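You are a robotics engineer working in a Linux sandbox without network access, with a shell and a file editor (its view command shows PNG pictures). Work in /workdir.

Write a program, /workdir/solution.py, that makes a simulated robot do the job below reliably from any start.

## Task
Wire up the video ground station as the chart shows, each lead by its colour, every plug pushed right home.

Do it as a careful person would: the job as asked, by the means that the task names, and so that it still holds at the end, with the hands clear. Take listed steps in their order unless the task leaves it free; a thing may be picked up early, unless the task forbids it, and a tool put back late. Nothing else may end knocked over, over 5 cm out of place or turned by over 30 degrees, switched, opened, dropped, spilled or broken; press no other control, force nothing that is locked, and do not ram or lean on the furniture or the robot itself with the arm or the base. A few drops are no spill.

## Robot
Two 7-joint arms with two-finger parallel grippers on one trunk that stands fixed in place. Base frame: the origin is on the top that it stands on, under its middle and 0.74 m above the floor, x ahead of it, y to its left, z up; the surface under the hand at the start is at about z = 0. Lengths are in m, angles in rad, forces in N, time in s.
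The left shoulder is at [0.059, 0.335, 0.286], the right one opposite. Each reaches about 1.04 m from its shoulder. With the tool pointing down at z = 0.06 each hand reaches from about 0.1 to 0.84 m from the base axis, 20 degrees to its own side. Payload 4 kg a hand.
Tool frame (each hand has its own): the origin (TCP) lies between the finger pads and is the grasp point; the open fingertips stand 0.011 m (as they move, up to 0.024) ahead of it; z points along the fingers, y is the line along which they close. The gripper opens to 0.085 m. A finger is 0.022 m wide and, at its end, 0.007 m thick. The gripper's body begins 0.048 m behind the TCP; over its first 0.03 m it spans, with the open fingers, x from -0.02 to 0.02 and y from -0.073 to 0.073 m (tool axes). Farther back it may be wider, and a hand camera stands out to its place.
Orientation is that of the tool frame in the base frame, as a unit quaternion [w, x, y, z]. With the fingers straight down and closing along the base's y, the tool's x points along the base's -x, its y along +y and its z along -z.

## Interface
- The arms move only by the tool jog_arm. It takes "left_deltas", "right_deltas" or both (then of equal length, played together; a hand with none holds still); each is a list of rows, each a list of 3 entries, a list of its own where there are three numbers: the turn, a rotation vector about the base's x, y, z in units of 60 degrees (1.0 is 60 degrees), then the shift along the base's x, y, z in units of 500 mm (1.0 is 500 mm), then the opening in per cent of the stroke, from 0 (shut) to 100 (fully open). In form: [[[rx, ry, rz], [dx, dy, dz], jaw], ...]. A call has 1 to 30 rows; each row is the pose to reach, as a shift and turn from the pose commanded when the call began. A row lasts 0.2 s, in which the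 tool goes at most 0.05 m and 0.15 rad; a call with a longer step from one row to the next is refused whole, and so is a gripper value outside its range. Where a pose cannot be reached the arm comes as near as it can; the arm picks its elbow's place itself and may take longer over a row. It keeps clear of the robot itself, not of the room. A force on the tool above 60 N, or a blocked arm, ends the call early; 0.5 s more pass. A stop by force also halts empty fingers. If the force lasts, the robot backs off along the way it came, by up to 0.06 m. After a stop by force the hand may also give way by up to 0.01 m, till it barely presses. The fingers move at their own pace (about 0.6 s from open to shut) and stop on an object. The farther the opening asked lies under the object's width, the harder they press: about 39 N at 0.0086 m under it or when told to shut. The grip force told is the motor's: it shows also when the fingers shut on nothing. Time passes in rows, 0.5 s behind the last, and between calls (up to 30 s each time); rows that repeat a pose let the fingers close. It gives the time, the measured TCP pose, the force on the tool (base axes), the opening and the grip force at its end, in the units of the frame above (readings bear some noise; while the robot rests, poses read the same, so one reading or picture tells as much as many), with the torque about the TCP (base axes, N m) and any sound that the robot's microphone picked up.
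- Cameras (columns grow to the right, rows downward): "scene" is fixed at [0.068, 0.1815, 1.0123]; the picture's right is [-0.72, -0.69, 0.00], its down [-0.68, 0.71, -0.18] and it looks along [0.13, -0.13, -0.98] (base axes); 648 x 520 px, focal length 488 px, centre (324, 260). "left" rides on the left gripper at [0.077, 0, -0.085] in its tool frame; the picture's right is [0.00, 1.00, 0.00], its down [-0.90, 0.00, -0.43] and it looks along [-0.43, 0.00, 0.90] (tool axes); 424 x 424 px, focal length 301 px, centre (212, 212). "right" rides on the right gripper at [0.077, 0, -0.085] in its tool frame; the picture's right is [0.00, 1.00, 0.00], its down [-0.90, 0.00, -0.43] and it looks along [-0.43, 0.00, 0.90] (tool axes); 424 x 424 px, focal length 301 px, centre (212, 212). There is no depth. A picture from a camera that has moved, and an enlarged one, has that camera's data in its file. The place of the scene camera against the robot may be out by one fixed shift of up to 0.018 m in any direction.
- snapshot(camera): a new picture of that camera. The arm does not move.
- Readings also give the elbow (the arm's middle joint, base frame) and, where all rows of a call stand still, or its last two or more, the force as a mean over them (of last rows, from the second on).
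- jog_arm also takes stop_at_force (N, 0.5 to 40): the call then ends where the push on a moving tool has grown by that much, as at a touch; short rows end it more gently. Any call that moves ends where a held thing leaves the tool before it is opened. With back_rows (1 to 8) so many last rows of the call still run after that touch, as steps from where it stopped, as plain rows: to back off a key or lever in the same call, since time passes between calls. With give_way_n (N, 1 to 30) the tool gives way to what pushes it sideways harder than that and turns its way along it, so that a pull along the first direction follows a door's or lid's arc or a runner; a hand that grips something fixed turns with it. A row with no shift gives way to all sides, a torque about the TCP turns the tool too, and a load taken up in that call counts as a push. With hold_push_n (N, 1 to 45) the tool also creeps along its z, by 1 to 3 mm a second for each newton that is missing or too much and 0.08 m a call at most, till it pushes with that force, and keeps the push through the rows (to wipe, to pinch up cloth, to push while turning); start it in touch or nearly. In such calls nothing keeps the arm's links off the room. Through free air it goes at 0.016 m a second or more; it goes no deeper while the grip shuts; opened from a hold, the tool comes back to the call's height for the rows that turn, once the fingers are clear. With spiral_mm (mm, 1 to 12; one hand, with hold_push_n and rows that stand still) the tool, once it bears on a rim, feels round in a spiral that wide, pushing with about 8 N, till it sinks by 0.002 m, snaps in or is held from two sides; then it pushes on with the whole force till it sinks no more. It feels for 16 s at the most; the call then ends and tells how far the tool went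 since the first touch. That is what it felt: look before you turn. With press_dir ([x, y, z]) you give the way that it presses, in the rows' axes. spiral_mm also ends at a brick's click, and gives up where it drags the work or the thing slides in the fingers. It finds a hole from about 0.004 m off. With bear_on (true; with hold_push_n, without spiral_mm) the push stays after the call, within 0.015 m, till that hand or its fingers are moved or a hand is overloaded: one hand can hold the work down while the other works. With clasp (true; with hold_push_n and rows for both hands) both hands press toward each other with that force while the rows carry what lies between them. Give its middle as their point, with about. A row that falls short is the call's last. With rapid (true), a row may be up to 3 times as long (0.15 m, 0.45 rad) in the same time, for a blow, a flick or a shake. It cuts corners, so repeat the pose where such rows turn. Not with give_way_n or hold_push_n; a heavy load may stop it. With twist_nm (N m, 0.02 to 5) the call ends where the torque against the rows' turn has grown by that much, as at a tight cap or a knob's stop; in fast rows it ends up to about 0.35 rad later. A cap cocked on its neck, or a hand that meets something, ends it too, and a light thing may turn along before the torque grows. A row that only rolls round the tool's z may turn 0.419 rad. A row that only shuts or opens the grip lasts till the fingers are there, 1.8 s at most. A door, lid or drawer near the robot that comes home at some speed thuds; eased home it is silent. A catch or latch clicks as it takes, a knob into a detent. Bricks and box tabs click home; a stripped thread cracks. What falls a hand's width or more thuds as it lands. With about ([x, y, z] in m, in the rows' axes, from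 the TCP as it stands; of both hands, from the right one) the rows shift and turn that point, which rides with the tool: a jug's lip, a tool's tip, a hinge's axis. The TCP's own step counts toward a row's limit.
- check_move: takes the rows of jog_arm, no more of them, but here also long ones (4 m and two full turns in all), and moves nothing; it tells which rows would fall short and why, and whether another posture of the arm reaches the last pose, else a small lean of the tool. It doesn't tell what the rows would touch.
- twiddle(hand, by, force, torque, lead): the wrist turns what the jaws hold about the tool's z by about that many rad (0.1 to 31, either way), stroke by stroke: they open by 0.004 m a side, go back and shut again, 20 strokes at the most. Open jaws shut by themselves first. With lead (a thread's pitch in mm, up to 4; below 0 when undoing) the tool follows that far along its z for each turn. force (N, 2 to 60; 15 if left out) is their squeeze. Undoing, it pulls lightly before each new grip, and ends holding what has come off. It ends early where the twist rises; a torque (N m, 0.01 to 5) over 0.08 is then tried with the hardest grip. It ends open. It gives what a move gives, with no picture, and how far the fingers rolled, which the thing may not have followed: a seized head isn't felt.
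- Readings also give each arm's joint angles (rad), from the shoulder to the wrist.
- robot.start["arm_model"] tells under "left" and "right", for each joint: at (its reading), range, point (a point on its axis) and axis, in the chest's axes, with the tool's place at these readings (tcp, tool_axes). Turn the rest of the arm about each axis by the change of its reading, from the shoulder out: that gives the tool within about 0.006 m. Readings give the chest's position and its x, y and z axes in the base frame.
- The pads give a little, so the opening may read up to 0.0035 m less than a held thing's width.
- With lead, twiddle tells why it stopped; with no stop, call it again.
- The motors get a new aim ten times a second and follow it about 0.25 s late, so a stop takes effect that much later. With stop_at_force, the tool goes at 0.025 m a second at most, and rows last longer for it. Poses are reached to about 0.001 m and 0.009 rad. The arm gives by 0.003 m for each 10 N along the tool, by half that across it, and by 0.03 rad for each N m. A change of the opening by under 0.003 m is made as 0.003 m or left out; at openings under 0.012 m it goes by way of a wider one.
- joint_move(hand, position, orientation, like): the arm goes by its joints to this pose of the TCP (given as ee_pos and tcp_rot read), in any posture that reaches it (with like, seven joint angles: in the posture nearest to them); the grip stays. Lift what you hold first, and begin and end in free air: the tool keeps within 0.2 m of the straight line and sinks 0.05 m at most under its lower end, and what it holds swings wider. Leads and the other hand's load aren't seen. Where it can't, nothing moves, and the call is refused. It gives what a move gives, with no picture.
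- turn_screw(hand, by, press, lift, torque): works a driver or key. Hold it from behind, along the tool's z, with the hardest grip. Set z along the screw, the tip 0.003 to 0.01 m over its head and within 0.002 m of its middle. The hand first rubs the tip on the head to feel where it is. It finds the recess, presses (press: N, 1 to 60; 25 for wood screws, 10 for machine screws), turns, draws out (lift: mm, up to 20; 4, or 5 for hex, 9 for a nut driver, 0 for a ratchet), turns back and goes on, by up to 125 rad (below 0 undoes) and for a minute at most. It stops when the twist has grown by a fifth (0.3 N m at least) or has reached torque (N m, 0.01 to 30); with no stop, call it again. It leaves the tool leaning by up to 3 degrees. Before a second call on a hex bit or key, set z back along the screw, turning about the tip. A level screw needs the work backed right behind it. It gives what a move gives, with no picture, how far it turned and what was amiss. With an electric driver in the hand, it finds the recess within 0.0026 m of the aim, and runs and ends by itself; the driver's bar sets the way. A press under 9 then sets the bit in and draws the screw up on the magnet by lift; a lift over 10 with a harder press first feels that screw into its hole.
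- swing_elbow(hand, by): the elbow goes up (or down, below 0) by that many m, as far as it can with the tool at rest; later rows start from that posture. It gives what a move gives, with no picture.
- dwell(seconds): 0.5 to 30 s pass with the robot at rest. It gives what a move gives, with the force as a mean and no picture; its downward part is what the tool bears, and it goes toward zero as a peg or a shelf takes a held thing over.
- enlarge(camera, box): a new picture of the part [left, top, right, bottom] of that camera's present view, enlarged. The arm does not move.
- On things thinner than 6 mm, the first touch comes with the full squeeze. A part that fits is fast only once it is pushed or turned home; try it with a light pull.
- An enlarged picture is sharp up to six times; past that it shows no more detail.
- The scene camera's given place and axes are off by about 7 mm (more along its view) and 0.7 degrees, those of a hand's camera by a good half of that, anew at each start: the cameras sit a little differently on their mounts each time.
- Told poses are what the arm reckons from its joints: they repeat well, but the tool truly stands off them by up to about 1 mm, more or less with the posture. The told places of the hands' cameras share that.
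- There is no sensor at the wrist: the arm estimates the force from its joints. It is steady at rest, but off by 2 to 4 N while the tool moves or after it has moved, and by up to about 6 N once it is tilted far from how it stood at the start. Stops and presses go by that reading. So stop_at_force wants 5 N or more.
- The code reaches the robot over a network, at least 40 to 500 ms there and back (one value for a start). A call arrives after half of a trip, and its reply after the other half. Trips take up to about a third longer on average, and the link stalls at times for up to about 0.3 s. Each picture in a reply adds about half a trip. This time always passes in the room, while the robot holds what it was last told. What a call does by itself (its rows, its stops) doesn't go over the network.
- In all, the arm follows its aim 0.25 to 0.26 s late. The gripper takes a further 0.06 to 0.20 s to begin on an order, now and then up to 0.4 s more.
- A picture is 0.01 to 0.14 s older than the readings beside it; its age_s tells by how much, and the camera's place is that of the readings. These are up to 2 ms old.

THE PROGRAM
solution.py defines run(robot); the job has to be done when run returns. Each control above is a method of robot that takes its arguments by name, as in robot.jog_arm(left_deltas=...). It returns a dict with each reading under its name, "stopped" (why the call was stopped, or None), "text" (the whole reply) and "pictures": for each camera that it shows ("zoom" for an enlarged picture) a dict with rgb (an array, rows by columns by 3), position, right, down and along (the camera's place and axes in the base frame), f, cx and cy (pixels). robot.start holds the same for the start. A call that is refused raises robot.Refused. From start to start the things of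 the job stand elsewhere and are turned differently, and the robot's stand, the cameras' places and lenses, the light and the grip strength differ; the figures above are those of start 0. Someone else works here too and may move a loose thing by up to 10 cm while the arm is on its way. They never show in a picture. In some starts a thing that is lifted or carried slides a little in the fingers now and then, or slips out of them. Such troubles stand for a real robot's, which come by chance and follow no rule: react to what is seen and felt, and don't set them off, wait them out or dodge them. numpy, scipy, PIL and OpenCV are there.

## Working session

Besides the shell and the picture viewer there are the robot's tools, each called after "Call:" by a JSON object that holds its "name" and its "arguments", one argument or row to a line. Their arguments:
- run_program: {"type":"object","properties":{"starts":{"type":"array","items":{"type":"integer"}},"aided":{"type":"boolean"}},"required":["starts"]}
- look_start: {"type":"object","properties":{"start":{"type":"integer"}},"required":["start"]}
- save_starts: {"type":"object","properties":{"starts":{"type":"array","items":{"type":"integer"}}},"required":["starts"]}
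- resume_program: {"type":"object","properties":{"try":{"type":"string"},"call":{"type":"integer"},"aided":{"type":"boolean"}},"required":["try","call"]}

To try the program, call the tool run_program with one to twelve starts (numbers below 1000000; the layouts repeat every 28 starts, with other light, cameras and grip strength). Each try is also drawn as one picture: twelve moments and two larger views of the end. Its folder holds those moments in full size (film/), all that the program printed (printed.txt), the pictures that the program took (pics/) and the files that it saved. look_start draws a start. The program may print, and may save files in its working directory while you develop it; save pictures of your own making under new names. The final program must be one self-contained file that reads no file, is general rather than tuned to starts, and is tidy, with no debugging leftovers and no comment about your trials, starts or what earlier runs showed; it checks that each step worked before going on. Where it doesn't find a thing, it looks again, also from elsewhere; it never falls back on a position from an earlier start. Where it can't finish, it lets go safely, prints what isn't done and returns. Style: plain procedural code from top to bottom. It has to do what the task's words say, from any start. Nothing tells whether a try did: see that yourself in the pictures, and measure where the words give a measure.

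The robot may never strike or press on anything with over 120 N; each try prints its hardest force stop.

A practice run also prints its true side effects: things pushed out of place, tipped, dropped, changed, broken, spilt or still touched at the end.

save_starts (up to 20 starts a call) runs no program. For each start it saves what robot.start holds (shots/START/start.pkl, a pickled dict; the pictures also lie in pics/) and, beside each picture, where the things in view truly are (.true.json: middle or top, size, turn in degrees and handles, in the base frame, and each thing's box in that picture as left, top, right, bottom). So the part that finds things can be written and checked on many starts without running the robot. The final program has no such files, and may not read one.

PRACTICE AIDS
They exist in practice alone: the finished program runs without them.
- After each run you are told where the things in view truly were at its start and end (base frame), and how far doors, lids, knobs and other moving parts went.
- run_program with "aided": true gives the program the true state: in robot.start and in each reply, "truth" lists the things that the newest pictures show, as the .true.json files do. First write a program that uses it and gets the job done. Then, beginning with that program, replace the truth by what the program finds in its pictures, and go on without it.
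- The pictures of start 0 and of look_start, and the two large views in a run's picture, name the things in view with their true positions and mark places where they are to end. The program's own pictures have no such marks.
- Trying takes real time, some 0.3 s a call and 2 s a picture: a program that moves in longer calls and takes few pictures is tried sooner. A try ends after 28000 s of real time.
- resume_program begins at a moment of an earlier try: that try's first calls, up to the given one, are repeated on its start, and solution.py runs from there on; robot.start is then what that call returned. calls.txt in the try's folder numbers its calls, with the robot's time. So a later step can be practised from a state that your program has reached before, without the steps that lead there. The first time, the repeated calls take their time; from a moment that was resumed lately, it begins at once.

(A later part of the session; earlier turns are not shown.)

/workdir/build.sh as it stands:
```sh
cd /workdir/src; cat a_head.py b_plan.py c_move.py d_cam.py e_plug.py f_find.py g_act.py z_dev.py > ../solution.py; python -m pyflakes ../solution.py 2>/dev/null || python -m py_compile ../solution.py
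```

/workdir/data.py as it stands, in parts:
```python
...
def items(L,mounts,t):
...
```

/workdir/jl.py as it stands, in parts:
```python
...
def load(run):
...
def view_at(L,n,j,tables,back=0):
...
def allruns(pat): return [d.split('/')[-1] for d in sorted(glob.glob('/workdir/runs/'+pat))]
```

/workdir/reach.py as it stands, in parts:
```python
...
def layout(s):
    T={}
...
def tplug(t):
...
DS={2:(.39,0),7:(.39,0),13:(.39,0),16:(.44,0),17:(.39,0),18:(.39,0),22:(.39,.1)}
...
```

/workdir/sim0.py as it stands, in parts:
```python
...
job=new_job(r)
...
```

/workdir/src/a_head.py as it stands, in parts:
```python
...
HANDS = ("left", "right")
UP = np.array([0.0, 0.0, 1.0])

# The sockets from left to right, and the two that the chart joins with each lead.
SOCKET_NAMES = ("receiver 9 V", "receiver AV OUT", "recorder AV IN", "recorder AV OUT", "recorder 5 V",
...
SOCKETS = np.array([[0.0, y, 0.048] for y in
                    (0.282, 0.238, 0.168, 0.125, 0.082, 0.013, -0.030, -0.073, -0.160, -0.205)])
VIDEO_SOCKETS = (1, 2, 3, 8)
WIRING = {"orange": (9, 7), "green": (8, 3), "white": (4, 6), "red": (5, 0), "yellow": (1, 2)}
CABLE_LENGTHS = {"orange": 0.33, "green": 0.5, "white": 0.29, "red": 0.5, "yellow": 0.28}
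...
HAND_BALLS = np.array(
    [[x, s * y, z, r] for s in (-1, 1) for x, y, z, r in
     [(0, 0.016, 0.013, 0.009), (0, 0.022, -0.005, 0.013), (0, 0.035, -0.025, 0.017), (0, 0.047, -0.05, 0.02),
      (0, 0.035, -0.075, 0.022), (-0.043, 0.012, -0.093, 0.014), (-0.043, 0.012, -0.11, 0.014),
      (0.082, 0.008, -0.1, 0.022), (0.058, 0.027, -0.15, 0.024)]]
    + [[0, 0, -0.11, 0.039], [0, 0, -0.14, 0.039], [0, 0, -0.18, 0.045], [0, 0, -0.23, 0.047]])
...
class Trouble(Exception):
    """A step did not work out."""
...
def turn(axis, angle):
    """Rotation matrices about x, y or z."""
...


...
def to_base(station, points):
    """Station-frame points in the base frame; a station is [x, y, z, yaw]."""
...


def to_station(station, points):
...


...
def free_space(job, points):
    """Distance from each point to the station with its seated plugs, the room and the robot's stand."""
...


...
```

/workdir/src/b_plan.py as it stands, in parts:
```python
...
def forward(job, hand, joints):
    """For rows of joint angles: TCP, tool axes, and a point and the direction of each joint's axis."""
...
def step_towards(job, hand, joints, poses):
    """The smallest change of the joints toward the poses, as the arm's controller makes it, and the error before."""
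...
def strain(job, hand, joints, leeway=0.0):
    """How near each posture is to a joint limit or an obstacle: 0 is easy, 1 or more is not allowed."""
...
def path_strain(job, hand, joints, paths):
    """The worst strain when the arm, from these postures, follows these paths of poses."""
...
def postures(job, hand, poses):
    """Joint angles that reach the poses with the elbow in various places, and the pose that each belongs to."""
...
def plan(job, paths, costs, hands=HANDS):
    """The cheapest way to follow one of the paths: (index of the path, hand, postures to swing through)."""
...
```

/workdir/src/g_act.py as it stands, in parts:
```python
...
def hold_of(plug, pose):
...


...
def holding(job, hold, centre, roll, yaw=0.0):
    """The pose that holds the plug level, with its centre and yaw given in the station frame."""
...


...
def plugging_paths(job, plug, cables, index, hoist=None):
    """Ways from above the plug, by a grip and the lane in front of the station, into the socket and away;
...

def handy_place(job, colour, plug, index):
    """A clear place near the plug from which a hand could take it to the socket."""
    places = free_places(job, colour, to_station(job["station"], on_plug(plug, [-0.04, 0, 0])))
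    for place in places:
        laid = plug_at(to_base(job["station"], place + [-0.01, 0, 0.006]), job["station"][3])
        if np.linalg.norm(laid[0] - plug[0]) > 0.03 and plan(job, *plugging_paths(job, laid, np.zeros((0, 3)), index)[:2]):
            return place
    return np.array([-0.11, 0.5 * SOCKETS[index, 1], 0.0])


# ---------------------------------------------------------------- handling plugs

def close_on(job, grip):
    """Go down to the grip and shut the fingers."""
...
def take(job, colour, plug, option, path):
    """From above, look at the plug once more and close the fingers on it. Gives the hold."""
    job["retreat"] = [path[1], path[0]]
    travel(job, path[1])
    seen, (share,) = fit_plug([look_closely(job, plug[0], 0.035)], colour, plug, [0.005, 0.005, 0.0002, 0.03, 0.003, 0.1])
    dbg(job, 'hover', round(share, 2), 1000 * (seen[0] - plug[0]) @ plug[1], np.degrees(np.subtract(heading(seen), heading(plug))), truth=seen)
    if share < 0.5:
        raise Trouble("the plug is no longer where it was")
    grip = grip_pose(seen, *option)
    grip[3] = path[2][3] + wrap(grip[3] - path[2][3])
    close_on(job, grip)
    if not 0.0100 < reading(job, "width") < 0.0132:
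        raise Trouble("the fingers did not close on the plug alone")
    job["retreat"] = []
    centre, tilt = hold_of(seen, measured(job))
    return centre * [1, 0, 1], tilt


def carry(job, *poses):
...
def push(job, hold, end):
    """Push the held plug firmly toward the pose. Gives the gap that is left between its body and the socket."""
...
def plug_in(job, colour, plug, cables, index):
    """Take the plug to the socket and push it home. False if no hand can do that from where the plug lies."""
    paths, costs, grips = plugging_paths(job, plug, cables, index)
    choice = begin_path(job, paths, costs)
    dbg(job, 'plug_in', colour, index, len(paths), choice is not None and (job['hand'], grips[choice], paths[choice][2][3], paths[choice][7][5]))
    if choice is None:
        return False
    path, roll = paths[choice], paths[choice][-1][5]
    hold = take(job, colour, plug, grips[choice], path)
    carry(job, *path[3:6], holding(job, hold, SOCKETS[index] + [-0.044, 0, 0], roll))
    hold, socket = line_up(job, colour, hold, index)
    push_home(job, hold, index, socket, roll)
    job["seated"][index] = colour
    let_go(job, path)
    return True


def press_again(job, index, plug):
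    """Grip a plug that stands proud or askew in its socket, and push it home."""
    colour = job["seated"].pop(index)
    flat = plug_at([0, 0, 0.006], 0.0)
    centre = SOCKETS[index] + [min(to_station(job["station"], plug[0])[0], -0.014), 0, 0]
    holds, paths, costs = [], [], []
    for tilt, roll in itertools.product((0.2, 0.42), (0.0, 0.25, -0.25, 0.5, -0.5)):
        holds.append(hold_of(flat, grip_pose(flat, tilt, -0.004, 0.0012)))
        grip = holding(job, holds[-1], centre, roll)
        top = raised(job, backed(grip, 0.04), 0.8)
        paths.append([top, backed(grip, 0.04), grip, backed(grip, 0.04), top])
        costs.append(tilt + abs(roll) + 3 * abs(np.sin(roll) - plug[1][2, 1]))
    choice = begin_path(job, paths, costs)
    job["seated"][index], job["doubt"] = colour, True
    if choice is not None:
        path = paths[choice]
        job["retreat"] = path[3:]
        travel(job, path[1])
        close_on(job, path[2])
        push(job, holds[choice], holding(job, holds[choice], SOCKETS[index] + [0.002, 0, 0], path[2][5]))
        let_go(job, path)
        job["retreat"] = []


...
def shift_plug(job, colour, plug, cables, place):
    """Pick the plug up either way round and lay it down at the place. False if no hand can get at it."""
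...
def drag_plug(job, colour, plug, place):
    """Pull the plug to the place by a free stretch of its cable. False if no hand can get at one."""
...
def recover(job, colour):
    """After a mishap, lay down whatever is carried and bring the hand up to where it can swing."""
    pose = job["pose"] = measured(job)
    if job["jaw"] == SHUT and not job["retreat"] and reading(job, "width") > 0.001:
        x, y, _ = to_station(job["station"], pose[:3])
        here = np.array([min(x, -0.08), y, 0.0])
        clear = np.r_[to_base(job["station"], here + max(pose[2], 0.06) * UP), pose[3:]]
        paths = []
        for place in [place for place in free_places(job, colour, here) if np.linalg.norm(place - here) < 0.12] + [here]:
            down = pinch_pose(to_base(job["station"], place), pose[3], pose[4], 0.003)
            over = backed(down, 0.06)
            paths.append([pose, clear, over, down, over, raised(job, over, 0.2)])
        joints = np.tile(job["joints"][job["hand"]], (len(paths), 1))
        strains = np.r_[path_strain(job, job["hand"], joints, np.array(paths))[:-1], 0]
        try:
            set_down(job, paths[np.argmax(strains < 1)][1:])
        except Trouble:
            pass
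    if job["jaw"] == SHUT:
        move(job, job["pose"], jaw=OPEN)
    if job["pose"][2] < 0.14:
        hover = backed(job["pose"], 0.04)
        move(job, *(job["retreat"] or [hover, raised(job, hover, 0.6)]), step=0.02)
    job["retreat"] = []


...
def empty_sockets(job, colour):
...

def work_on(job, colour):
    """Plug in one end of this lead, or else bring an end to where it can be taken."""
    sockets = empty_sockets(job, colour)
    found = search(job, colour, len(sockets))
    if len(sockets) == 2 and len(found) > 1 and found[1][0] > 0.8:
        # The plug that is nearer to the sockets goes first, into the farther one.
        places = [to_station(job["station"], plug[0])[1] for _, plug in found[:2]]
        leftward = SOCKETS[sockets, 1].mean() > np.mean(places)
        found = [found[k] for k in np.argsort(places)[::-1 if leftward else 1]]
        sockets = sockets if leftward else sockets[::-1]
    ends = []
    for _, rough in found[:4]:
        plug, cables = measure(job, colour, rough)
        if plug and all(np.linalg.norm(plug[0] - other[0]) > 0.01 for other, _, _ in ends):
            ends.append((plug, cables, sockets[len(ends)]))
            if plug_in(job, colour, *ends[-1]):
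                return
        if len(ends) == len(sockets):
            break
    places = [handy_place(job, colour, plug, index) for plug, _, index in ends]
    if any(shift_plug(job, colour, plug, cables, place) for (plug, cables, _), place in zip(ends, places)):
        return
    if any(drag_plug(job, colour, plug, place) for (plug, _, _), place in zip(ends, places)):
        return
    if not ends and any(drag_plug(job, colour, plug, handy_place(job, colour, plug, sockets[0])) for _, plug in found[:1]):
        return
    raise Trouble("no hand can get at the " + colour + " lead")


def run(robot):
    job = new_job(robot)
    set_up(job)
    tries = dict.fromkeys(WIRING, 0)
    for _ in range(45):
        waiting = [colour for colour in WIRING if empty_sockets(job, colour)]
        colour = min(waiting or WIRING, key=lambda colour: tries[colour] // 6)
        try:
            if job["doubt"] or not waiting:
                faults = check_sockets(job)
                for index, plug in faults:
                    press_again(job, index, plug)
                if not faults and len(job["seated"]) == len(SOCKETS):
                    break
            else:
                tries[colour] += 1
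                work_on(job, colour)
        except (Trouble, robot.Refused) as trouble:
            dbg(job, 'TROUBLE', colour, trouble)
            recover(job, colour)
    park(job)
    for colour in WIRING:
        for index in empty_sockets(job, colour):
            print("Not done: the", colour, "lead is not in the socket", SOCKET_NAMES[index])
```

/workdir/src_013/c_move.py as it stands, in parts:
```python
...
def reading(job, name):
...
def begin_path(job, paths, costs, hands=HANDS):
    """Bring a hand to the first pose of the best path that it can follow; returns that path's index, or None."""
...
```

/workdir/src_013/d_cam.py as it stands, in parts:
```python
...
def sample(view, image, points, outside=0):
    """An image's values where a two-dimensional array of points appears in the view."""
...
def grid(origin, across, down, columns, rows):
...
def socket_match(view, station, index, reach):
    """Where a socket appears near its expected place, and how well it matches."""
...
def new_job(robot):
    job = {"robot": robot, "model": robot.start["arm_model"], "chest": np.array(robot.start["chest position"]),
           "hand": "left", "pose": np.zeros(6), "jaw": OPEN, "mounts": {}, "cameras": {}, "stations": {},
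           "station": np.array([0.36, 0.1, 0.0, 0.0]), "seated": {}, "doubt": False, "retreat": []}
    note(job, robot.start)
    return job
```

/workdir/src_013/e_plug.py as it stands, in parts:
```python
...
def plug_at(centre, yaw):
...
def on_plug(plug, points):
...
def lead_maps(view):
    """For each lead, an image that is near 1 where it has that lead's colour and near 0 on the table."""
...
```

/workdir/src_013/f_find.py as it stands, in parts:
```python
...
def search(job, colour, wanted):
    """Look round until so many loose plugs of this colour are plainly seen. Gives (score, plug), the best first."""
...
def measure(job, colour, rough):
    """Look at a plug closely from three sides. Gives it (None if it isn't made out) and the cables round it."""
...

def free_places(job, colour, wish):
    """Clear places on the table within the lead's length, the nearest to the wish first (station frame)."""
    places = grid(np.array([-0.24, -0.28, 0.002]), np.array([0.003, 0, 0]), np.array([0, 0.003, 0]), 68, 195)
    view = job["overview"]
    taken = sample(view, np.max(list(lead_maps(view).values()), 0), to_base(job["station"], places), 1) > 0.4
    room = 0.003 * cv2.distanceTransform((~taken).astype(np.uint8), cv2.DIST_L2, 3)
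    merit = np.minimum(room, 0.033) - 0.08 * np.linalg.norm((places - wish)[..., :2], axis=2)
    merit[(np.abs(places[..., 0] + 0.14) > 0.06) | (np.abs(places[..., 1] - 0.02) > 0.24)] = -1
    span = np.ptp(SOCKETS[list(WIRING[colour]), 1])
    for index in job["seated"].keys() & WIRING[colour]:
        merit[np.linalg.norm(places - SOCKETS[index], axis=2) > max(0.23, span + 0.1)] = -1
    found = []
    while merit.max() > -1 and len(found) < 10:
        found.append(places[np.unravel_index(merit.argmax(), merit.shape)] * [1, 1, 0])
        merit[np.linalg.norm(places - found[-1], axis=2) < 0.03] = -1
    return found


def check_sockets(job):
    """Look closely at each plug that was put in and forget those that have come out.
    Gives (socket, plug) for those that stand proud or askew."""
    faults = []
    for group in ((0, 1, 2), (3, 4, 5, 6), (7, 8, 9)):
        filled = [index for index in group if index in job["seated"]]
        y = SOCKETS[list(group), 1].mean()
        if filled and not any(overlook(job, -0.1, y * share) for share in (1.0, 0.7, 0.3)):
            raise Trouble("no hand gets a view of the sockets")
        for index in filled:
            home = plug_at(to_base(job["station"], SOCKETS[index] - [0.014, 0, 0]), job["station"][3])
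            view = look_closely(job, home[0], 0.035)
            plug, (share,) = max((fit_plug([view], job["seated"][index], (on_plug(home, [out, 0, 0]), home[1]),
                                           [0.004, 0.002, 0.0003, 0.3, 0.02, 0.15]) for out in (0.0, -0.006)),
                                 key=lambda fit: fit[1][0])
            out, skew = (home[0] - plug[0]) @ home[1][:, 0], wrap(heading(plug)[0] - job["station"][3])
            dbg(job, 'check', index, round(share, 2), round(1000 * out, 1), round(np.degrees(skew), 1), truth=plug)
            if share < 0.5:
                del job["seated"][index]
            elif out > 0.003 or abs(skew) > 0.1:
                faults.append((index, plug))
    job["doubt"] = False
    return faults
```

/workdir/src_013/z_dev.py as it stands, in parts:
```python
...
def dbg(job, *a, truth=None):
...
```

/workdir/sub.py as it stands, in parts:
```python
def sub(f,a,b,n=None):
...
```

```bash
cd /workdir && cat > reach5.py <<'E'
from sim0 import *
from collections import Counter
NO=np.zeros((0,3))
def why(hand,j):
    tcp, axes, points, _ = forward(job, hand, j[None]); j=j[None]
    shoulder, elbow, wrist = points[:, 1], points[:, 3], points[:, 5]
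    links = [shoulder + (elbow - shoulder) * k for k in (0.4, 0.6, 0.8, 1.0)]+[elbow + (wrist - elbow) * k for k in (0.25, 0.5, 0.75, 1.0)]
    links = np.stack(links, 1); balls = tcp[:, None] + HAND_BALLS[:, :3] @ axes.transpose(0, 2, 1)
    g=(free_space(job, balls) - HAND_BALLS[:, 3])[0]; lg=free_space(job, links)[0]-0.055
    lim=np.array(job['model'][hand]['range']); m=np.minimum(j-lim[:,0],lim[:,1]-j)[0]
    if g.min()<0.002: return 'hand'+('M' if balls[0,g.argmin(),0]<0.16 else 'S')
    if lg.min()<0.01: return 'link%d'%lg.argmin()
    if m.min()<0.09: return 'j%d'%(m.argmin()+1)
    return 'elbow' if j[0,3]<0.34 else 'other'
def diag(P):
    P=np.array(P)
    for hand in HANDS:
        J,w=postures(job,hand,P[:,0]); ok=strain(job,hand,J,0.018)<1; J,w=J[ok],w[ok]; C=Counter(); live=np.ones(len(J),bool)
        for leg in range(1,P.shape[1]):
            way=P[w,leg]-P[w,leg-1]; n=int(max(np.abs(way[:,:3]).max()/0.025,np.abs(way[:,3:]).max()/0.12))+1 if len(w) else 0
            for k in range(1,n+1):
                L=np.flatnonzero(live)
                if not len(L): break
                for _ in range(2): J[L],e=step_towards(job,hand,J[L],P[w[L],leg-1]+way[L]*k/n)
                bad=L[(strain(job,hand,J[L])>=1)|(e>0.03)]
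                for b in bad: C[leg,why(hand,J[b])]+=1
                live[bad]=False
        print('   ',hand[0],len(J),'ok',live.sum(),' '.join(f'{a}{b}:{c}' for (a,b),c in sorted(C.items())))
if __name__=='__main__':
  for st,col,i,land,pt in (((0.34,0.05),'white',4,(-0.11,-0.01),(-0.06,0.3,0)),((0.44,0.1),'white',4,(-0.11,-0.01),(-0.1,0.25,-0.3)),((0.39,0),'yellow',1,(-0.1,0.19),(-0.06,-0.25,0)),((0.39,0),'yellow',1,(-0.1,0.19),(-0.17,-0.25,0)),((0.39,0),'green',8,(-0.11,0.12),(-0.06,0.12,0)),((0.34,0.05),'red',5,(-0.11,0.24),(-0.19,-0.13,0))):
    job['station']=np.array([*st,0,0.]); p=plug_at(to_base(job['station'],[pt[0],pt[1],0.006]),pt[2])
    print(st,col,pt); diag(plugging_paths(job,p,NO,i,(np.array([*land,0.]),CABLE_LENGTHS[col]))[0])
E
python reach5.py
```

```text
(0.34, 0.05) white (-0.06, 0.3, 0)
    l 0 ok 0 
    r 175 ok 0 5elbow:150 5link2:5 5link3:5 8link7:15
(0.44, 0.1) white (-0.1, 0.25, -0.3)
    l 245 ok 0 1j4:210 2j4:35
    r 630 ok 0 1j4:455 1link5:70 1link7:105
(0.39, 0) yellow (-0.06, -0.25, 0)
    l 1015 ok 0 1link7:175 5elbow:25 5j6:230 5link2:10 5link3:85 5link4:30 5link5:5 6j7:130 6link3:225 8j4:70 8link3:20 9j4:7 9link3:1 9other:2
    r 665 ok 0 1j4:490 1j7:105 2j4:70
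(0.39, 0) yellow (-0.17, -0.25, 0)
    l 630 ok 0 1handM:210 1link3:70 1link4:70 5handM:15 5j6:80 5link3:25 5link4:15 5link5:5 6j7:40 6link3:55 8j4:40 8link3:5
    r 385 ok 0 1j4:385
(0.39, 0) green (-0.06, 0.12, 0)
    l 1365 ok 0 1j4:525 1j7:70 2j7:70 5j6:300 5j7:85 5link3:165 8link3:65 9j3:2 9j7:3 9link4:6 9link5:10 9link6:6 9other:21 10handS:27 11handS:10
    r 1155 ok 0 1link3:35 1link4:70 5j6:545 5link4:45 5link5:25 5link6:40 5link7:20 6j7:10 8link5:20 8link6:50 8link7:135 9j4:69 9j7:12 9link7:15 10handS:26 11handS:38
(0.34, 0.05) red (-0.19, -0.13, 0)
    l 525 ok 0 1link4:35 1link5:105 1link6:70 2handM:315
    r 630 ok 0 1j4:315 2handM:70 2j4:245
```

```bash
cd /workdir && cat > reach6.py <<'E'
from reach5 import *
from reach import layout,tplug,DS
from multiprocessing import Pool
def station(s):
    T=layout(s); ch=[t for t in T if 'chart' in t['name']]
    return np.array([*DS.get(s,(ch[0]['centre'][0]-0.196,ch[0]['centre'][1]-0.06) if ch else (0.39,0.05)),0,0]),T
def feas(P):
    P=np.array(P); ok=np.zeros(len(P),int)
    for b,hand in enumerate(HANDS):
        J,w=postures(job,hand,P[:,0]); k=strain(job,hand,J,0.018)<1 if len(J) else []
        if not np.any(k): continue
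        J,w=J[k],w[k]; ok[w[path_strain(job,hand,J,P[w])<1]]|=1<<b
    return ok
def one(a):
    st,col,i,land,plug,H=a
    job['station']=st; base=plugging_paths(job,plug,NO,i); ok=feas(base[0])
    if not ok.any(): return None
    rng=np.random.default_rng(0); P=[];V=[]
    x,y,_=to_station(st,plug[0])
    for n in range(300):
        k=rng.choice(np.flatnonzero(ok)); p=base[0][k]; hold=hold_of(plug,p[2])
        v=rng.uniform([-1.4,0,-0.6]*2,[1.4,0.8,0.6]*2); V.append(v)
        def at(pl,yaw,tilt,roll): return holding(job,(hold[0],tilt),np.array(pl)+turn('z',yaw)@[0.05,0,0],roll,yaw)
        P.append(p[:4]+[p[0],at([np.clip(x,-0.17,-0.11),np.clip(y,-0.25,0.3),H],*v[:3]),at([land[0]+0.025,land[1],H],*v[3:]),at([land[0]-0.06,land[1],H-0.1],*v[3:])]+p[5:])
    return np.array(V),feas(P)
if __name__=='__main__':
  col,i,land,H={'y':('yellow',1,(-0.1,0.19),0.33),'w':('white',6,(-0.11,0.1),0.34),'r':('red',5,(-0.11,0.24),0.54)}[sys.argv[1]]
  C=[]
  for s in range(0,28,2):
    st,T=station(s); P=sorted([tplug(t) for t in T if 'plug' in t['name'] and col in t['name']],key=lambda p:abs(p[0][1]))
    if P: C.append((st,col,i,land,P[0],H))
  with Pool(2) as Pl: Rs=Pl.map(one,C)
  for c,r in zip(C,Rs):
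    print(c[0][:2].round(2),to_station(c[0],c[4][0])[:2].round(2),None if r is None else [((r[1]&b>0).sum(),np.median(r[0][r[1]&b>0],0).round(1).tolist() if (r[1]&b).any() else '') for b in (1,2)])
E
python - <<'E'
from reach6 import *
print([(s,*station(s)[0][:2].round(2).tolist()) for s in range(28)])
E
for c in y w r; do echo $c; OMP_NUM_THREADS=1 python reach6.py $c | sed 's/np.int64//g'; done
```

```text
[(0, 0.39, 0.0), (1, 0.44, 0.0), (2, 0.39, 0.0), (3, 0.44, 0.05), (4, 0.39, 0.0), (5, 0.39, 0.0), (6, 0.44, 0.05), (7, 0.39, 0.0), (8, 0.44, 0.05), (9, 0.39, 0.05), (10, 0.39, 0.0), (11, 0.44, 0.0), (12, 0.44, 0.05), (13, 0.39, 0.0), (14, 0.44, 0.1), (15, 0.39, 0.0), (16, 0.44, 0.0), (17, 0.39, 0.0), (18, 0.39, 0.0), (19, 0.39, 0.0), (20, 0.39, 0.0), (21, 0.39, 0.0), (22, 0.39, 0.1), (23, 0.44, 0.05), (24, 0.39, 0.0), (25, 0.44, 0.1), (26, 0.34, 0.05), (27, 0.44, 0.0)]
y
[0.39 0.  ] [-0.03 -0.24] [((71), [-0.4, 0.5, -0.2, 0.6, 0.3, 0.3]), ((0), '')]
[0.39 0.  ] [-0.06 -0.16] [((42), [-0.5, 0.4, -0.1, 0.7, 0.3, 0.2]), ((137), [-0.4, 0.4, -0.1, 0.1, 0.5, 0.1])]
[0.44 0.05] [-0.11 -0.28] [((74), [-0.3, 0.5, -0.2, 0.6, 0.3, 0.3]), ((0), '')]
[0.44 0.05] [-0.13 -0.26] [((72), [-0.3, 0.4, -0.2, 0.6, 0.3, 0.3]), ((0), '')]
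[0.39 0.  ] [-0.08 -0.3 ] [((71), [-0.4, 0.5, -0.2, 0.7, 0.3, 0.2]), ((0), '')]
[0.44 0.05] [-0.11 -0.2 ] [((61), [-0.2, 0.5, -0.2, 0.6, 0.3, 0.3]), ((111), [-0.4, 0.4, -0.1, 0.2, 0.5, 0.2])]
[0.44 0.1 ] [-0.1  -0.24] [((54), [-0.2, 0.4, -0.1, 0.7, 0.3, 0.3]), ((57), [-0.3, 0.4, -0.2, 0.4, 0.5, 0.4])]
[0.44 0.  ] [-0.11 -0.22] [((80), [-0.3, 0.5, -0.2, 0.6, 0.3, 0.2]), ((0), '')]
[0.39 0.  ] [-0.16 -0.25] [((65), [-0.5, 0.4, -0.2, 0.6, 0.3, 0.2]), ((0), '')]
[0.39 0.  ] [-0.09 -0.19] [((84), [-0.3, 0.4, -0.2, 0.6, 0.4, 0.3]), ((0), '')]
[0.39 0.1 ] [-0.07 -0.2 ] [((4), [-0.9, 0.3, 0.2, 0.5, 0.2, 0.2]), ((80), [-0.2, 0.3, -0.0, 0.5, 0.4, 0.3])]
[0.39 0.  ] [-0.07 -0.29] [((68), [-0.5, 0.5, -0.2, 0.7, 0.3, 0.3]), ((0), '')]
[0.34 0.05] [-0.07 -0.2 ] [((48), [-0.2, 0.4, -0.1, 0.6, 0.2, 0.3]), ((0), '')]
w
[0.39 0.  ] [-0.08  0.32] [((0), ''), ((66), [0.2, 0.4, 0.3, -0.1, 0.3, 0.1])]
[0.39 0.  ] [-0.01  0.35] None
[0.39 0.  ] [-0.08  0.35] [((0), ''), ((63), [0.3, 0.5, 0.3, -0.0, 0.3, 0.1])]
[0.44 0.05] [-0.13  0.29] [((0), ''), ((51), [0.5, 0.6, 0.3, -0.1, 0.5, 0.2])]
[0.44 0.05] [-0.09  0.29] [((16), [0.7, 0.5, 0.2, 0.3, 0.3, 0.3]), ((44), [0.6, 0.6, 0.3, -0.0, 0.4, 0.2])]
[0.39 0.  ] [0.04 0.35] None
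[0.44 0.05] [-0.1   0.33] None
[0.44 0.1 ] [-0.06  0.26] [((9), [-0.6, 0.3, -0.4, -1.0, 0.3, -0.2]), ((0), '')]
[0.44 0.  ] [-0.1  0.3] [((0), ''), ((82), [0.4, 0.5, 0.3, -0.1, 0.4, 0.2])]
[0.39 0.  ] [-0.03  0.35] [((0), ''), ((57), [0.4, 0.5, 0.3, -0.1, 0.3, 0.1])]
[0.39 0.  ] [-0.08  0.28] [((0), ''), ((84), [0.2, 0.4, 0.2, -0.0, 0.4, 0.1])]
[0.39 0.1 ] [-0.12  0.28] None
[0.39 0.  ] [-0.03  0.32] [((8), [0.3, 0.4, 0.2, 0.1, 0.2, 0.2]), ((68), [0.2, 0.4, 0.3, -0.0, 0.3, 0.1])]
[0.34 0.05] [0.02 0.35] None
r
[0.39 0.  ] [-0.07 -0.14] [((4), [-0.7, 0.5, -0.2, 0.7, 0.2, -0.4]), ((7), [0.3, 0.6, -0.0, 0.1, 0.5, 0.6])]
[0.39 0.  ] [-0.09 -0.04] [((6), [-0.3, 0.3, -0.3, 0.7, 0.4, -0.4]), ((8), [0.3, 0.5, -0.1, 0.3, 0.5, 0.6])]
[0.39 0.  ] [-0.03 -0.06] [((4), [-0.3, 0.3, -0.3, 0.9, 0.3, -0.4]), ((9), [0.1, 0.4, -0.0, 0.1, 0.5, 0.5])]
[0.44 0.05] [-0.06 -0.06] [((17), [-0.2, 0.5, -0.2, 0.5, 0.5, -0.2]), ((2), [0.2, 0.6, -0.1, -0.1, 0.6, 0.6])]
[0.44 0.05] [-0.11 -0.13] [((19), [-0.2, 0.3, -0.3, 0.6, 0.5, -0.3]), ((2), [0.2, 0.5, -0.2, -0.2, 0.4, 0.6])]
[0.39 0.  ] [-0.07 -0.12] [((3), [-0.8, 0.5, -0.2, 0.6, 0.2, -0.4]), ((10), [0.1, 0.4, -0.0, -0.0, 0.4, 0.6])]
[0.44 0.05] [-0.04 -0.12] [((9), [-0.3, 0.3, -0.2, 0.9, 0.5, -0.2]), ((2), [0.2, 0.6, -0.1, -0.1, 0.6, 0.6])]
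[0.44 0.1 ] [-0.04 -0.12] [((16), [-0.2, 0.5, -0.2, 0.7, 0.6, -0.2]), ((0), '')]
[0.44 0.  ] [-0.04 -0.08] [((9), [-0.4, 0.6, -0.2, 0.3, 0.5, -0.3]), ((12), [-0.0, 0.4, -0.0, -0.2, 0.5, 0.5])]
[0.39 0.  ] [-0.03 -0.06] [((3), [-0.4, 0.2, -0.5, 1.2, 0.7, -0.4]), ((8), [-0.0, 0.3, 0.2, -0.2, 0.5, 0.5])]
[0.39 0.  ] [-0.09 -0.05] [((4), [-0.3, 0.4, -0.3, 0.6, 0.3, -0.4]), ((10), [0.1, 0.3, 0.1, -0.2, 0.5, 0.5])]
[0.39 0.1 ] [-0.12 -0.1 ] [((10), [-0.3, 0.4, -0.2, 0.6, 0.6, -0.2]), ((1), [1.0, 0.4, -0.6, 0.7, 0.6, 0.6])]
[0.39 0.  ] [-0.06 -0.08] [((4), [-0.1, 0.2, -0.4, 0.9, 0.4, -0.4]), ((9), [0.1, 0.4, -0.0, 0.1, 0.5, 0.5])]
[0.34 0.05] [-0.03 -0.06] [((3), [-0.3, 0.2, -0.3, 1.2, 0.6, -0.1]), ((4), [0.2, 0.3, 0.3, 0.1, 0.3, 0.5])]
```

```bash
cd /workdir && cp src_013/g_act.py src/g_act.py && python - <<'E'
from sub import sub
sub('a_head.py','"white": (4, 6)','"white": (6, 4)')
sub('a_head.py','# The sockets from left to right, and the two that the chart joins with each lead.',
 '# The sockets from left to right, and the two that the chart joins with each lead, in the order of work.')
sub('c_move.py','''"seated": {}, "doubt": False, "retreat": []}''','''"seated": {}, "doubt": False, "retreat": [],
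           "dice": np.random.default_rng(0)}''')
s=open('/workdir/src/f_find.py').read()
a=s.index('def free_places'); b=s.index('def check_sockets')
s=s[:a]+'''def free_places(job, colour, wish, radius):
    """Clear places on the table near the wish and within the lead's length, the best first (station frame)."""
    places = grid(np.array([-0.26, -0.33, 0.002]), np.array([0.003, 0, 0]), np.array([0, 0.003, 0]), 75, 220)
    view = job["overview"]
    taken = sample(view, np.max(list(lead_maps(view).values()), 0), to_base(job["station"], places), 1) > 0.4
    room = 0.003 * cv2.distanceTransform((~taken).astype(np.uint8), cv2.DIST_L2, 3)
    distance = np.linalg.norm((places - wish)[..., :2], axis=2)
    merit = np.minimum(room, 0.04) - 0.1 * distance
    merit[(distance > radius) | (np.abs(places[..., 0] + 0.145) > 0.065) | (np.abs(places[..., 1] + 0.01) > 0.27)] = -1
    for index in job["seated"].keys() & WIRING[colour]:
        merit[np.linalg.norm(places - SOCKETS[index], axis=2) > CABLE_LENGTHS[colour] - 0.06] = -1
    found = []
    while merit.max() > -1 and len(found) < 10:
        found.append(places[np.unravel_index(merit.argmax(), merit.shape)] * [1, 1, 0])
        merit[np.linalg.norm(places - found[-1], axis=2) < 0.03] = -1
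    return found


def under_loop(job, plug, colours):
    """Whether a plug lies where one of these leads hangs once it is plugged in."""
    x, y, _ = to_station(job["station"], plug[0])
    spans = [SOCKETS[list(WIRING[colour]), 1] for colour in colours]
    return x > -0.17 and any(span.min() - 0.03 < y < span.max() + 0.03 for span in spans)


'''+s[b:]
open('/workdir/src/f_find.py','w').write(s)

sub('g_act.py','''def handy_place(job, colour, plug, index):
    """A clear place near the plug from which a hand could take it to the socket."""
    places = free_places(job, colour, to_station(job["station"], on_plug(plug, [-0.04, 0, 0])))
    for place in places:
        laid = plug_at(to_base(job["station"], place + [-0.01, 0, 0.006]), job["station"][3])
        if np.linalg.norm(laid[0] - plug[0]) > 0.03 and plan(job, *plugging_paths(job, laid, np.zeros((0, 3)), index)[:2]):
            return place
    return np.array([-0.11, 0.5 * SOCKETS[index, 1], 0.0])
''','''def hoisting_paths(job, colour, plug, path, landing):
    """Variants of a plugging path that lift the whole lead clear, with the hand turned in many ways, and lay its
    other plug down at the landing place with the pin to the station. Gives the paths and their costs."""
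    centre, level = hold_of(plug, path[2])
    start = np.clip(to_station(job["station"], plug[0]), [-0.17, -0.27, 0], [-0.11, 0.31, 0])

    def over(place, share, yaw, tilt, roll):
        nose = tilt - level
        height = share * (CABLE_LENGTHS[colour] + 0.04 + 0.045 * np.sin(nose))
        return holding(job, (centre, tilt), place + turn("z", yaw) @ [0.055 * np.cos(nose), 0, height], roll, yaw)

    paths, costs = [], []
    for share in np.minimum(job["dice"].uniform(0.7, 1.4, 600), 1):
        first, second = job["dice"].uniform([-0.8, 0.1, -0.5], [0.8, 0.7, 0.4]), job["dice"].uniform([-0.5, 0.1, -0.5], [1, 0.7, 0.65])
        poses = [over(start + 0.03 * UP, share, *first)]
        poses += [over(landing + offset, share, *second) for offset in ([0.025, 0, 0.035], [0.025, 0, 0], [-0.065, 0, -0.08])]
        paths.append(path[:4] + path[:1] + poses + path[5:])
        costs.append(5 * (1 - share) + 0.1 * np.abs([first, second]).sum())
    return paths, costs


def landing_place(job, colour, plug, index):
    """Where to lay a loose lead's other plug, if it would else be dragged through plugged-in leads; or None."""
    (other,) = set(WIRING[colour]) - {index}
    y, goal = to_station(job["station"], plug[0])[1], SOCKETS[other, 1]
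    if other in job["seated"] or all((SOCKETS[k, 1] - y) * (SOCKETS[k, 1] - goal) > 0 for k in job["seated"]):
        return None
    return free_places(job, colour, np.array([-0.11, goal + 0.3 * (SOCKETS[index, 1] - goal), 0]), 0.08)[0]


def handy_place(job, colour, plug, index, wish=None, radius=0.25):
    """A clear place, near the plug unless another is wished, from which a hand could take it to the socket."""
    wish = to_station(job["station"], on_plug(plug, [-0.04, 0, 0])) if wish is None else wish
    for place in free_places(job, colour, wish, radius):
        laid = plug_at(to_base(job["station"], place + [-0.005, 0, 0.006]), job["station"][3])
        if np.linalg.norm(laid[0] - plug[0]) > 0.03 and plan(job, *plugging_paths(job, laid, np.zeros((0, 3)), index)[:2]):
            return place
    return None
''')
sub('g_act.py','''    paths, costs, grips = plugging_paths(job, plug, cables, index)
    choice = begin_path(job, paths, costs)
    dbg(job, 'plug_in', colour, index, len(paths), choice is not None and (job['hand'], grips[choice], paths[choice][2][3], paths[choice][7][5]))
''','''    paths, costs, grips = plugging_paths(job, plug, cables, index)
    landing = landing_place(job, colour, plug, index)
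    if landing is not None:
        low = plan(job, paths, costs)
        if low is None:
            return False
        paths, costs = hoisting_paths(job, colour, plug, paths[low[0]], landing)
        grips = [grips[low[0]]] * len(paths)
    choice = begin_path(job, paths, costs)
    dbg(job, 'plug_in', colour, index, len(paths), choice is not None and (job['hand'], grips[choice], paths[choice][2][3], paths[choice][-1][5]), landing, choice is not None and landing is not None and (paths[choice][6][2:], costs[choice]))
''')
sub('g_act.py','carry(job, *path[3:6], holding','carry(job, *path[3:-4], holding')
sub('g_act.py','''[place for place in free_places(job, colour, here) if np.linalg.norm(place - here) < 0.12] + [here]''','''free_places(job, colour, here, 0.12) + [here]''')
s=open('/workdir/src/g_act.py').read()
a=s.index('def work_on'); b=s.index('def run(')
s=s[:a]+'''def clear_the_way(job):
    """Lay one end of the red lead aside, where the orange and the green loop will not cover it."""
    found = [plug for _, plug in search(job, "red", 2)[:2]]
    if all(under_loop(job, plug, ["orange", "green"]) for plug in found):
        for rough in sorted(found, key=lambda plug: plug[0][1]):
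            place = handy_place(job, "red", rough, WIRING["red"][0], np.array([-0.22, -0.245, 0]), 0.075)
            plug, cables = measure(job, "red", rough)
            if plug and place is not None and shift_plug(job, "red", plug, cables, place):
                return


def work_on(job, colour):
    """Plug in one end of this lead, or else bring an end to where it can be taken."""
    sockets = empty_sockets(job, colour)
    found = [plug for _, plug in search(job, colour, len(sockets))]
    done = [other for other in WIRING if not empty_sockets(job, other)]
    goal = to_base(job["station"], SOCKETS[sockets[0]])
    found[:len(sockets)] = sorted(found[:len(sockets)], key=lambda plug: under_loop(job, plug, done) + abs(plug[0][1] - goal[1]))
    ends = []
    for rough in found[:4]:
        plug, cables = measure(job, colour, rough)
        if plug and all(np.linalg.norm(plug[0] - other[0]) > 0.01 for other, _ in ends):
            ends.append((plug, cables))
            if any(plug_in(job, colour, plug, cables, index) for index in sockets):
                return
        if len(ends) == len(sockets):
            break
    ends = ends or [(rough, None) for rough in found[:1]]
    places = [handy_place(job, colour, plug, sockets[0]) for plug, _ in ends]
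    places = [np.array([-0.11, 0.5 * SOCKETS[sockets[0], 1], 0]) if place is None else place for place in places]
    if any(cables is not None and shift_plug(job, colour, plug, cables, place) for (plug, cables), place in zip(ends, places)):
        return
    if not any(drag_plug(job, colour, plug, place) for (plug, _), place in zip(ends, places)):
        raise Trouble("no hand can get at the " + colour + " lead")


'''+s[b:]
open('/workdir/src/g_act.py','w').write(s)
sub('g_act.py','''    for _ in range(45):
''','''    for step in range(45):
''')
sub('g_act.py','''            if job["doubt"] or not waiting:
''','''            if step == 0:
                colour = "red"
                clear_the_way(job)
            elif job["doubt"] or not waiting:
''')
E
cat > ev5.py <<'E'
from jl import *
rows=[]
for run in allruns(sys.argv[1]):
    L,J=load(run)
    for n,tag,j,tables,plug,txt in J:
        if tag!='check': continue
        i=int(txt.split()[2]); col=j['seated'][i]; v=view_at(L,n,j,tables); share=float(txt.split()[3])
        T=[t for t in v['truth'] if 'plug' in t['name'] and np.linalg.norm(to_station(j['station'],t['centre'])-SOCKETS[i]+[0.013,0,0])<0.012]
        top=on_plug(plug,grid(np.array([-0.011,-0.003,0.006]),np.array([0.002,0,0]),np.array([0,0.002,0]),12,4))
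        m=sample(v,lead_maps(v)[col],top).mean()
        # even colour
        c=sample(v,v['rgb'].astype(np.float32),top).reshape(-1,3); md=np.median(c,0); ev=(np.abs(c-md).max(1)<0.2*md.max()).mean()
        t=np.log(md+4)-np.log(v['table']+4)
        rows.append((bool(T),col,i,share,m,ev,socket_match(v,j['station'],i,0.003)[1],t[0]-t[1],t[1]-t[2],t.mean(),run[-2:],n))
for pres in (True,False):
    for col in WIRING:
        a=np.array([r[3:10] for r in rows if r[0]==pres and r[1]==col])
        if len(a): print(pres,col,len(a),'min',a.min(0).round(2),'max',a.max(0).round(2))
E
python ev5.py '013_*'
```

```text
True orange 24 min [ 0.96  1.    1.    0.    0.22  0.52 -0.27] max [1.   1.   1.   0.37 0.44 0.69 0.24]
True green 26 min [ 0.81  1.    0.75  0.71 -1.27  0.25 -0.48] max [ 0.99  1.    1.    0.79 -1.11  0.36  0.02]
True white 28 min [ 0.7   1.    0.75  0.   -0.34 -0.33  0.46] max [ 0.97  1.    1.    0.37 -0.23 -0.25  0.8 ]
True red 29 min [ 0.92  1.    1.    0.    0.89 -0.25 -0.55] max [ 0.99  1.    1.    0.37  0.99 -0.17 -0.17]
True yellow 21 min [ 0.84  1.    0.25  0.   -0.23  0.71 -0.32] max [1.   1.   1.   0.66 0.04 1.31 0.22]
False orange 10 min [ 0.53  0.    0.06  0.   -0.17 -0.23 -0.7 ] max [ 0.65  0.    0.5   0.89 -0.04  0.01 -0.21]
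False white 6 min [ 0.53  0.03  0.    0.84 -0.09 -0.45 -0.47] max [ 0.6   0.08  0.5   0.85 -0.02 -0.19 -0.3 ]
False yellow 1 min [ 0.48  0.03  0.46  0.97 -0.05 -0.09 -0.27] max [ 0.48  0.03  0.46  0.97 -0.05 -0.09 -0.27]Traceback (most recent call last):
  File "<stdin>", line 5, in <module>
  File "/workdir/sub.py", line 2, in sub
    f='/workdir/src/'+f; s=open(f).read(); assert a in s,(f,a)
                                                  ^^^^^^
AssertionError: ('/workdir/src/c_move.py', '"seated": {}, "doubt": False, "retreat": []}')
```

```bash
cd /tmp/bash_jobs.*/ && d=$(ls -t | sed -n 2p) && ls $d; grep -n '"doubt": False' /workdir/src/*.py
```

```text
5eab4bc3cc48
/workdir/src/d_cam.py:175:           "station": np.array([0.36, 0.1, 0.0, 0.0]), "seated": {}, "doubt": False, "retreat": []}
```

```bash
cd /workdir && python - <<'E'
from sub import sub
sub('d_cam.py','''"seated": {}, "doubt": False, "retreat": []}''','''"seated": {}, "doubt": False, "retreat": [],
           "dice": np.random.default_rng(0)}''')
def swap(f,a,b,new):
    s=open('/workdir/src/'+f).read(); i=s.index(a); j=s.index(b); open('/workdir/src/'+f,'w').write(s[:i]+new+s[j:])
swap('f_find.py','def free_places','def check_sockets','''def free_places(job, colour, wish, radius):
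    """Clear places on the table near the wish and within the lead's length, the best first (station frame)."""
    places = grid(np.array([-0.26, -0.33, 0.002]), np.array([0.003, 0, 0]), np.array([0, 0.003, 0]), 75, 220)
    view = job["overview"]
    taken = sample(view, np.max(list(lead_maps(view).values()), 0), to_base(job["station"], places), 1) > 0.4
    room = 0.003 * cv2.distanceTransform((~taken).astype(np.uint8), cv2.DIST_L2, 3)
    distance = np.linalg.norm((places - wish)[..., :2], axis=2)
    merit = np.minimum(room, 0.04) - 0.1 * distance
    merit[(distance > radius) | (np.abs(places[..., 0] + 0.145) > 0.065) | (np.abs(places[..., 1] + 0.01) > 0.27)] = -1
    for index in job["seated"].keys() & WIRING[colour]:
        merit[np.linalg.norm(places - SOCKETS[index], axis=2) > CABLE_LENGTHS[colour] - 0.06] = -1
    found = []
    while merit.max() > -1 and len(found) < 10:
        found.append(places[np.unravel_index(merit.argmax(), merit.shape)] * [1, 1, 0])
        merit[np.linalg.norm(places - found[-1], axis=2) < 0.03] = -1
    return found


def under_loop(job, plug, colours):
    """Whether a plug lies where one of these leads hangs once it is plugged in."""
    x, y, _ = to_station(job["station"], plug[0])
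    spans = [SOCKETS[list(WIRING[colour]), 1] for colour in colours]
    return x > -0.17 and any(span.min() - 0.03 < y < span.max() + 0.03 for span in spans)


''')
sub('f_find.py','''            if share < 0.5:
                del job''','''            top = on_plug(plug, grid(np.array([-0.011, -0.003, 0.006]), np.array([0.002, 0, 0]), np.array([0, 0.002, 0]), 12, 4))
            if share < 0.5 or sample(view, lead_maps(view)[job["seated"][index]], top).mean() < 0.6:
                del job''')
swap('g_act.py','def handy_place','# ---------------------------------------------------------------- handling plugs','''def hoisting_paths(job, colour, plug, path, landing):
    """Variants of a plugging path that lift the whole lead clear, with the hand turned in many ways, and lay its
    other plug down at the landing place with the pin to the station. Gives the paths and their costs."""
    centre, level = hold_of(plug, path[2])
    start = np.clip(to_station(job["station"], plug[0]), [-0.17, -0.27, 0], [-0.11, 0.31, 0])

    def over(place, share, yaw, tilt, roll):
        nose = tilt - level
        height = share * (CABLE_LENGTHS[colour] + 0.04 + 0.045 * np.sin(nose))
        return holding(job, (centre, tilt), place + turn("z", yaw) @ [0.055 * np.cos(nose), 0, height], roll, yaw)

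    paths, costs = [], []
    for share in np.minimum(job["dice"].uniform(0.7, 1.4, 600), 1):
        first, second = job["dice"].uniform([[-0.8, 0.1, -0.5], [-0.5, 0.1, -0.5]], [[0.8, 0.7, 0.4], [1.0, 0.7, 0.65]])
        poses = [over(start + 0.03 * UP, share, *first)]
        poses += [over(landing + offset, share, *second) for offset in ([0.025, 0, 0.035], [0.025, 0, 0], [-0.065, 0, -0.08])]
        paths.append(path[:4] + path[:1] + poses + path[5:])
        costs.append(5 * (1 - share) + 0.1 * np.abs([first, second]).sum())
    return paths, costs


def landing_place(job, colour, plug, index):
    """Where to lay a loose lead's other plug, if it would else be dragged through plugged-in leads; or None."""
    (other,) = set(WIRING[colour]) - {index}
    y, goal = to_station(job["station"], plug[0])[1], SOCKETS[other, 1]
    if other in job["seated"] or all((SOCKETS[k, 1] - y) * (SOCKETS[k, 1] - goal) > 0 for k in job["seated"]):
        return None
    return free_places(job, colour, np.array([-0.11, goal + 0.3 * (SOCKETS[index, 1] - goal), 0]), 0.08)[0]


def handy_place(job, colour, plug, index, wish=None, radius=0.25):
    """A clear place, near the plug unless another is wished, from which a hand could take it to the socket."""
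    wish = to_station(job["station"], on_plug(plug, [-0.04, 0, 0])) if wish is None else wish
    for place in free_places(job, colour, wish, radius):
        laid = plug_at(to_base(job["station"], place + [-0.005, 0, 0.006]), job["station"][3])
        if np.linalg.norm(laid[0] - plug[0]) > 0.03 and plan(job, *plugging_paths(job, laid, np.zeros((0, 3)), index)[:2]):
            return place
    return None


''')
sub('g_act.py','''    paths, costs, grips = plugging_paths(job, plug, cables, index)
    choice = begin_path(job, paths, costs)
    dbg(job, 'plug_in', colour, index, len(paths), choice is not None and (job['hand'], grips[choice], paths[choice][2][3], paths[choice][7][5]))
''','''    paths, costs, grips = plugging_paths(job, plug, cables, index)
    landing = landing_place(job, colour, plug, index)
    if landing is not None:
        low = plan(job, paths, costs)
        if low is None:
            return False
        paths, costs = hoisting_paths(job, colour, plug, paths[low[0]], landing)
        grips = [grips[low[0]]] * len(paths)
    choice = begin_path(job, paths, costs)
    dbg(job, 'plug_in', colour, index, len(paths), choice is not None and (job['hand'], grips[choice], paths[choice][2][3], paths[choice][-1][5]), landing, choice is not None and landing is not None and (paths[choice][6][2:], costs[choice]))
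''')
sub('g_act.py','carry(job, *path[3:6], holding','carry(job, *path[3:-4], holding')
sub('g_act.py','''[place for place in free_places(job, colour, here) if np.linalg.norm(place - here) < 0.12] + [here]''','''free_places(job, colour, here, 0.12) + [here]''')
swap('g_act.py','def work_on','def run(','''def clear_the_way(job):
    """Lay one end of the red lead aside, where the orange and the green loop will not cover it."""
    found = [plug for _, plug in search(job, "red", 2)[:2]]
    if all(under_loop(job, plug, ["orange", "green"]) for plug in found):
        for rough in sorted(found, key=lambda plug: plug[0][1]):
            place = handy_place(job, "red", rough, WIRING["red"][0], np.array([-0.22, -0.245, 0]), 0.075)
            plug, cables = measure(job, "red", rough)
            if plug and place is not None and shift_plug(job, "red", plug, cables, place):
                return


def work_on(job, colour):
    """Plug in one end of this lead, or else bring an end to where it can be taken."""
    sockets = empty_sockets(job, colour)
    found = [plug for _, plug in search(job, colour, len(sockets))]
    done = [other for other in WIRING if not empty_sockets(job, other)]
    goal = to_base(job["station"], SOCKETS[sockets[0]])
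    found[:len(sockets)] = sorted(found[:len(sockets)], key=lambda plug: under_loop(job, plug, done) + abs(plug[0][1] - goal[1]))
    ends = []
    for rough in found[:4]:
        plug, cables = measure(job, colour, rough)
        if plug and all(np.linalg.norm(plug[0] - other[0]) > 0.01 for other, _ in ends):
            ends.append((plug, cables))
            if any(plug_in(job, colour, plug, cables, index) for index in sockets):
                return
        if len(ends) == len(sockets):
            break
    ends = ends or [(rough, None) for rough in found[:1]]
    places = [handy_place(job, colour, plug, sockets[0]) for plug, _ in ends]
    places = [np.array([-0.11, 0.5 * SOCKETS[sockets[0], 1], 0]) if place is None else place for place in places]
    if any(cables is not None and shift_plug(job, colour, plug, cables, place) for (plug, cables), place in zip(ends, places)):
        return
    if not any(drag_plug(job, colour, plug, place) for (plug, _), place in zip(ends, places)):
        raise Trouble("no hand can get at the " + colour + " lead")


''')
sub('g_act.py','''    for _ in range(45):
''','''    for step in range(45):
''')
sub('g_act.py','''            if job["doubt"] or not waiting:
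''','''            if step == 0:
                colour = "red"
                clear_the_way(job)
            elif job["doubt"] or not waiting:
''')
sub('g_act.py','''        close_on(job, path[2])
        push(job, holds[choice]''','''        close_on(job, path[2])
        if reading(job, "width") < 0.010:
            raise Trouble("the fingers did not close on the plug")
        push(job, holds[choice]''')
E
bash build.sh; cat >> sub.py <<'E'
def swap(f,a,b,new):
    s=open('/workdir/src/'+f).read(); i=s.index(a); j=s.index(b,i+1); open('/workdir/src/'+f,'w').write(s[:i]+new+s[j:])
E
cat > sm.sh <<'E'
for r in runs/$1; do r=$(basename $r); echo == $r; bash sh.sh $r | grep -e '#' -e TROUBLE -e 'plug_in' -e 'shift' -e drag -e 'push.*None' | sed -E 's/[][(),]//g; s/ None False//; s/\x27//g; s/ +/ /g; s/plug_in/in/' | cut -c1-${2:-130} | head -${3:-40}; done
E
```

```text
(no output)
```

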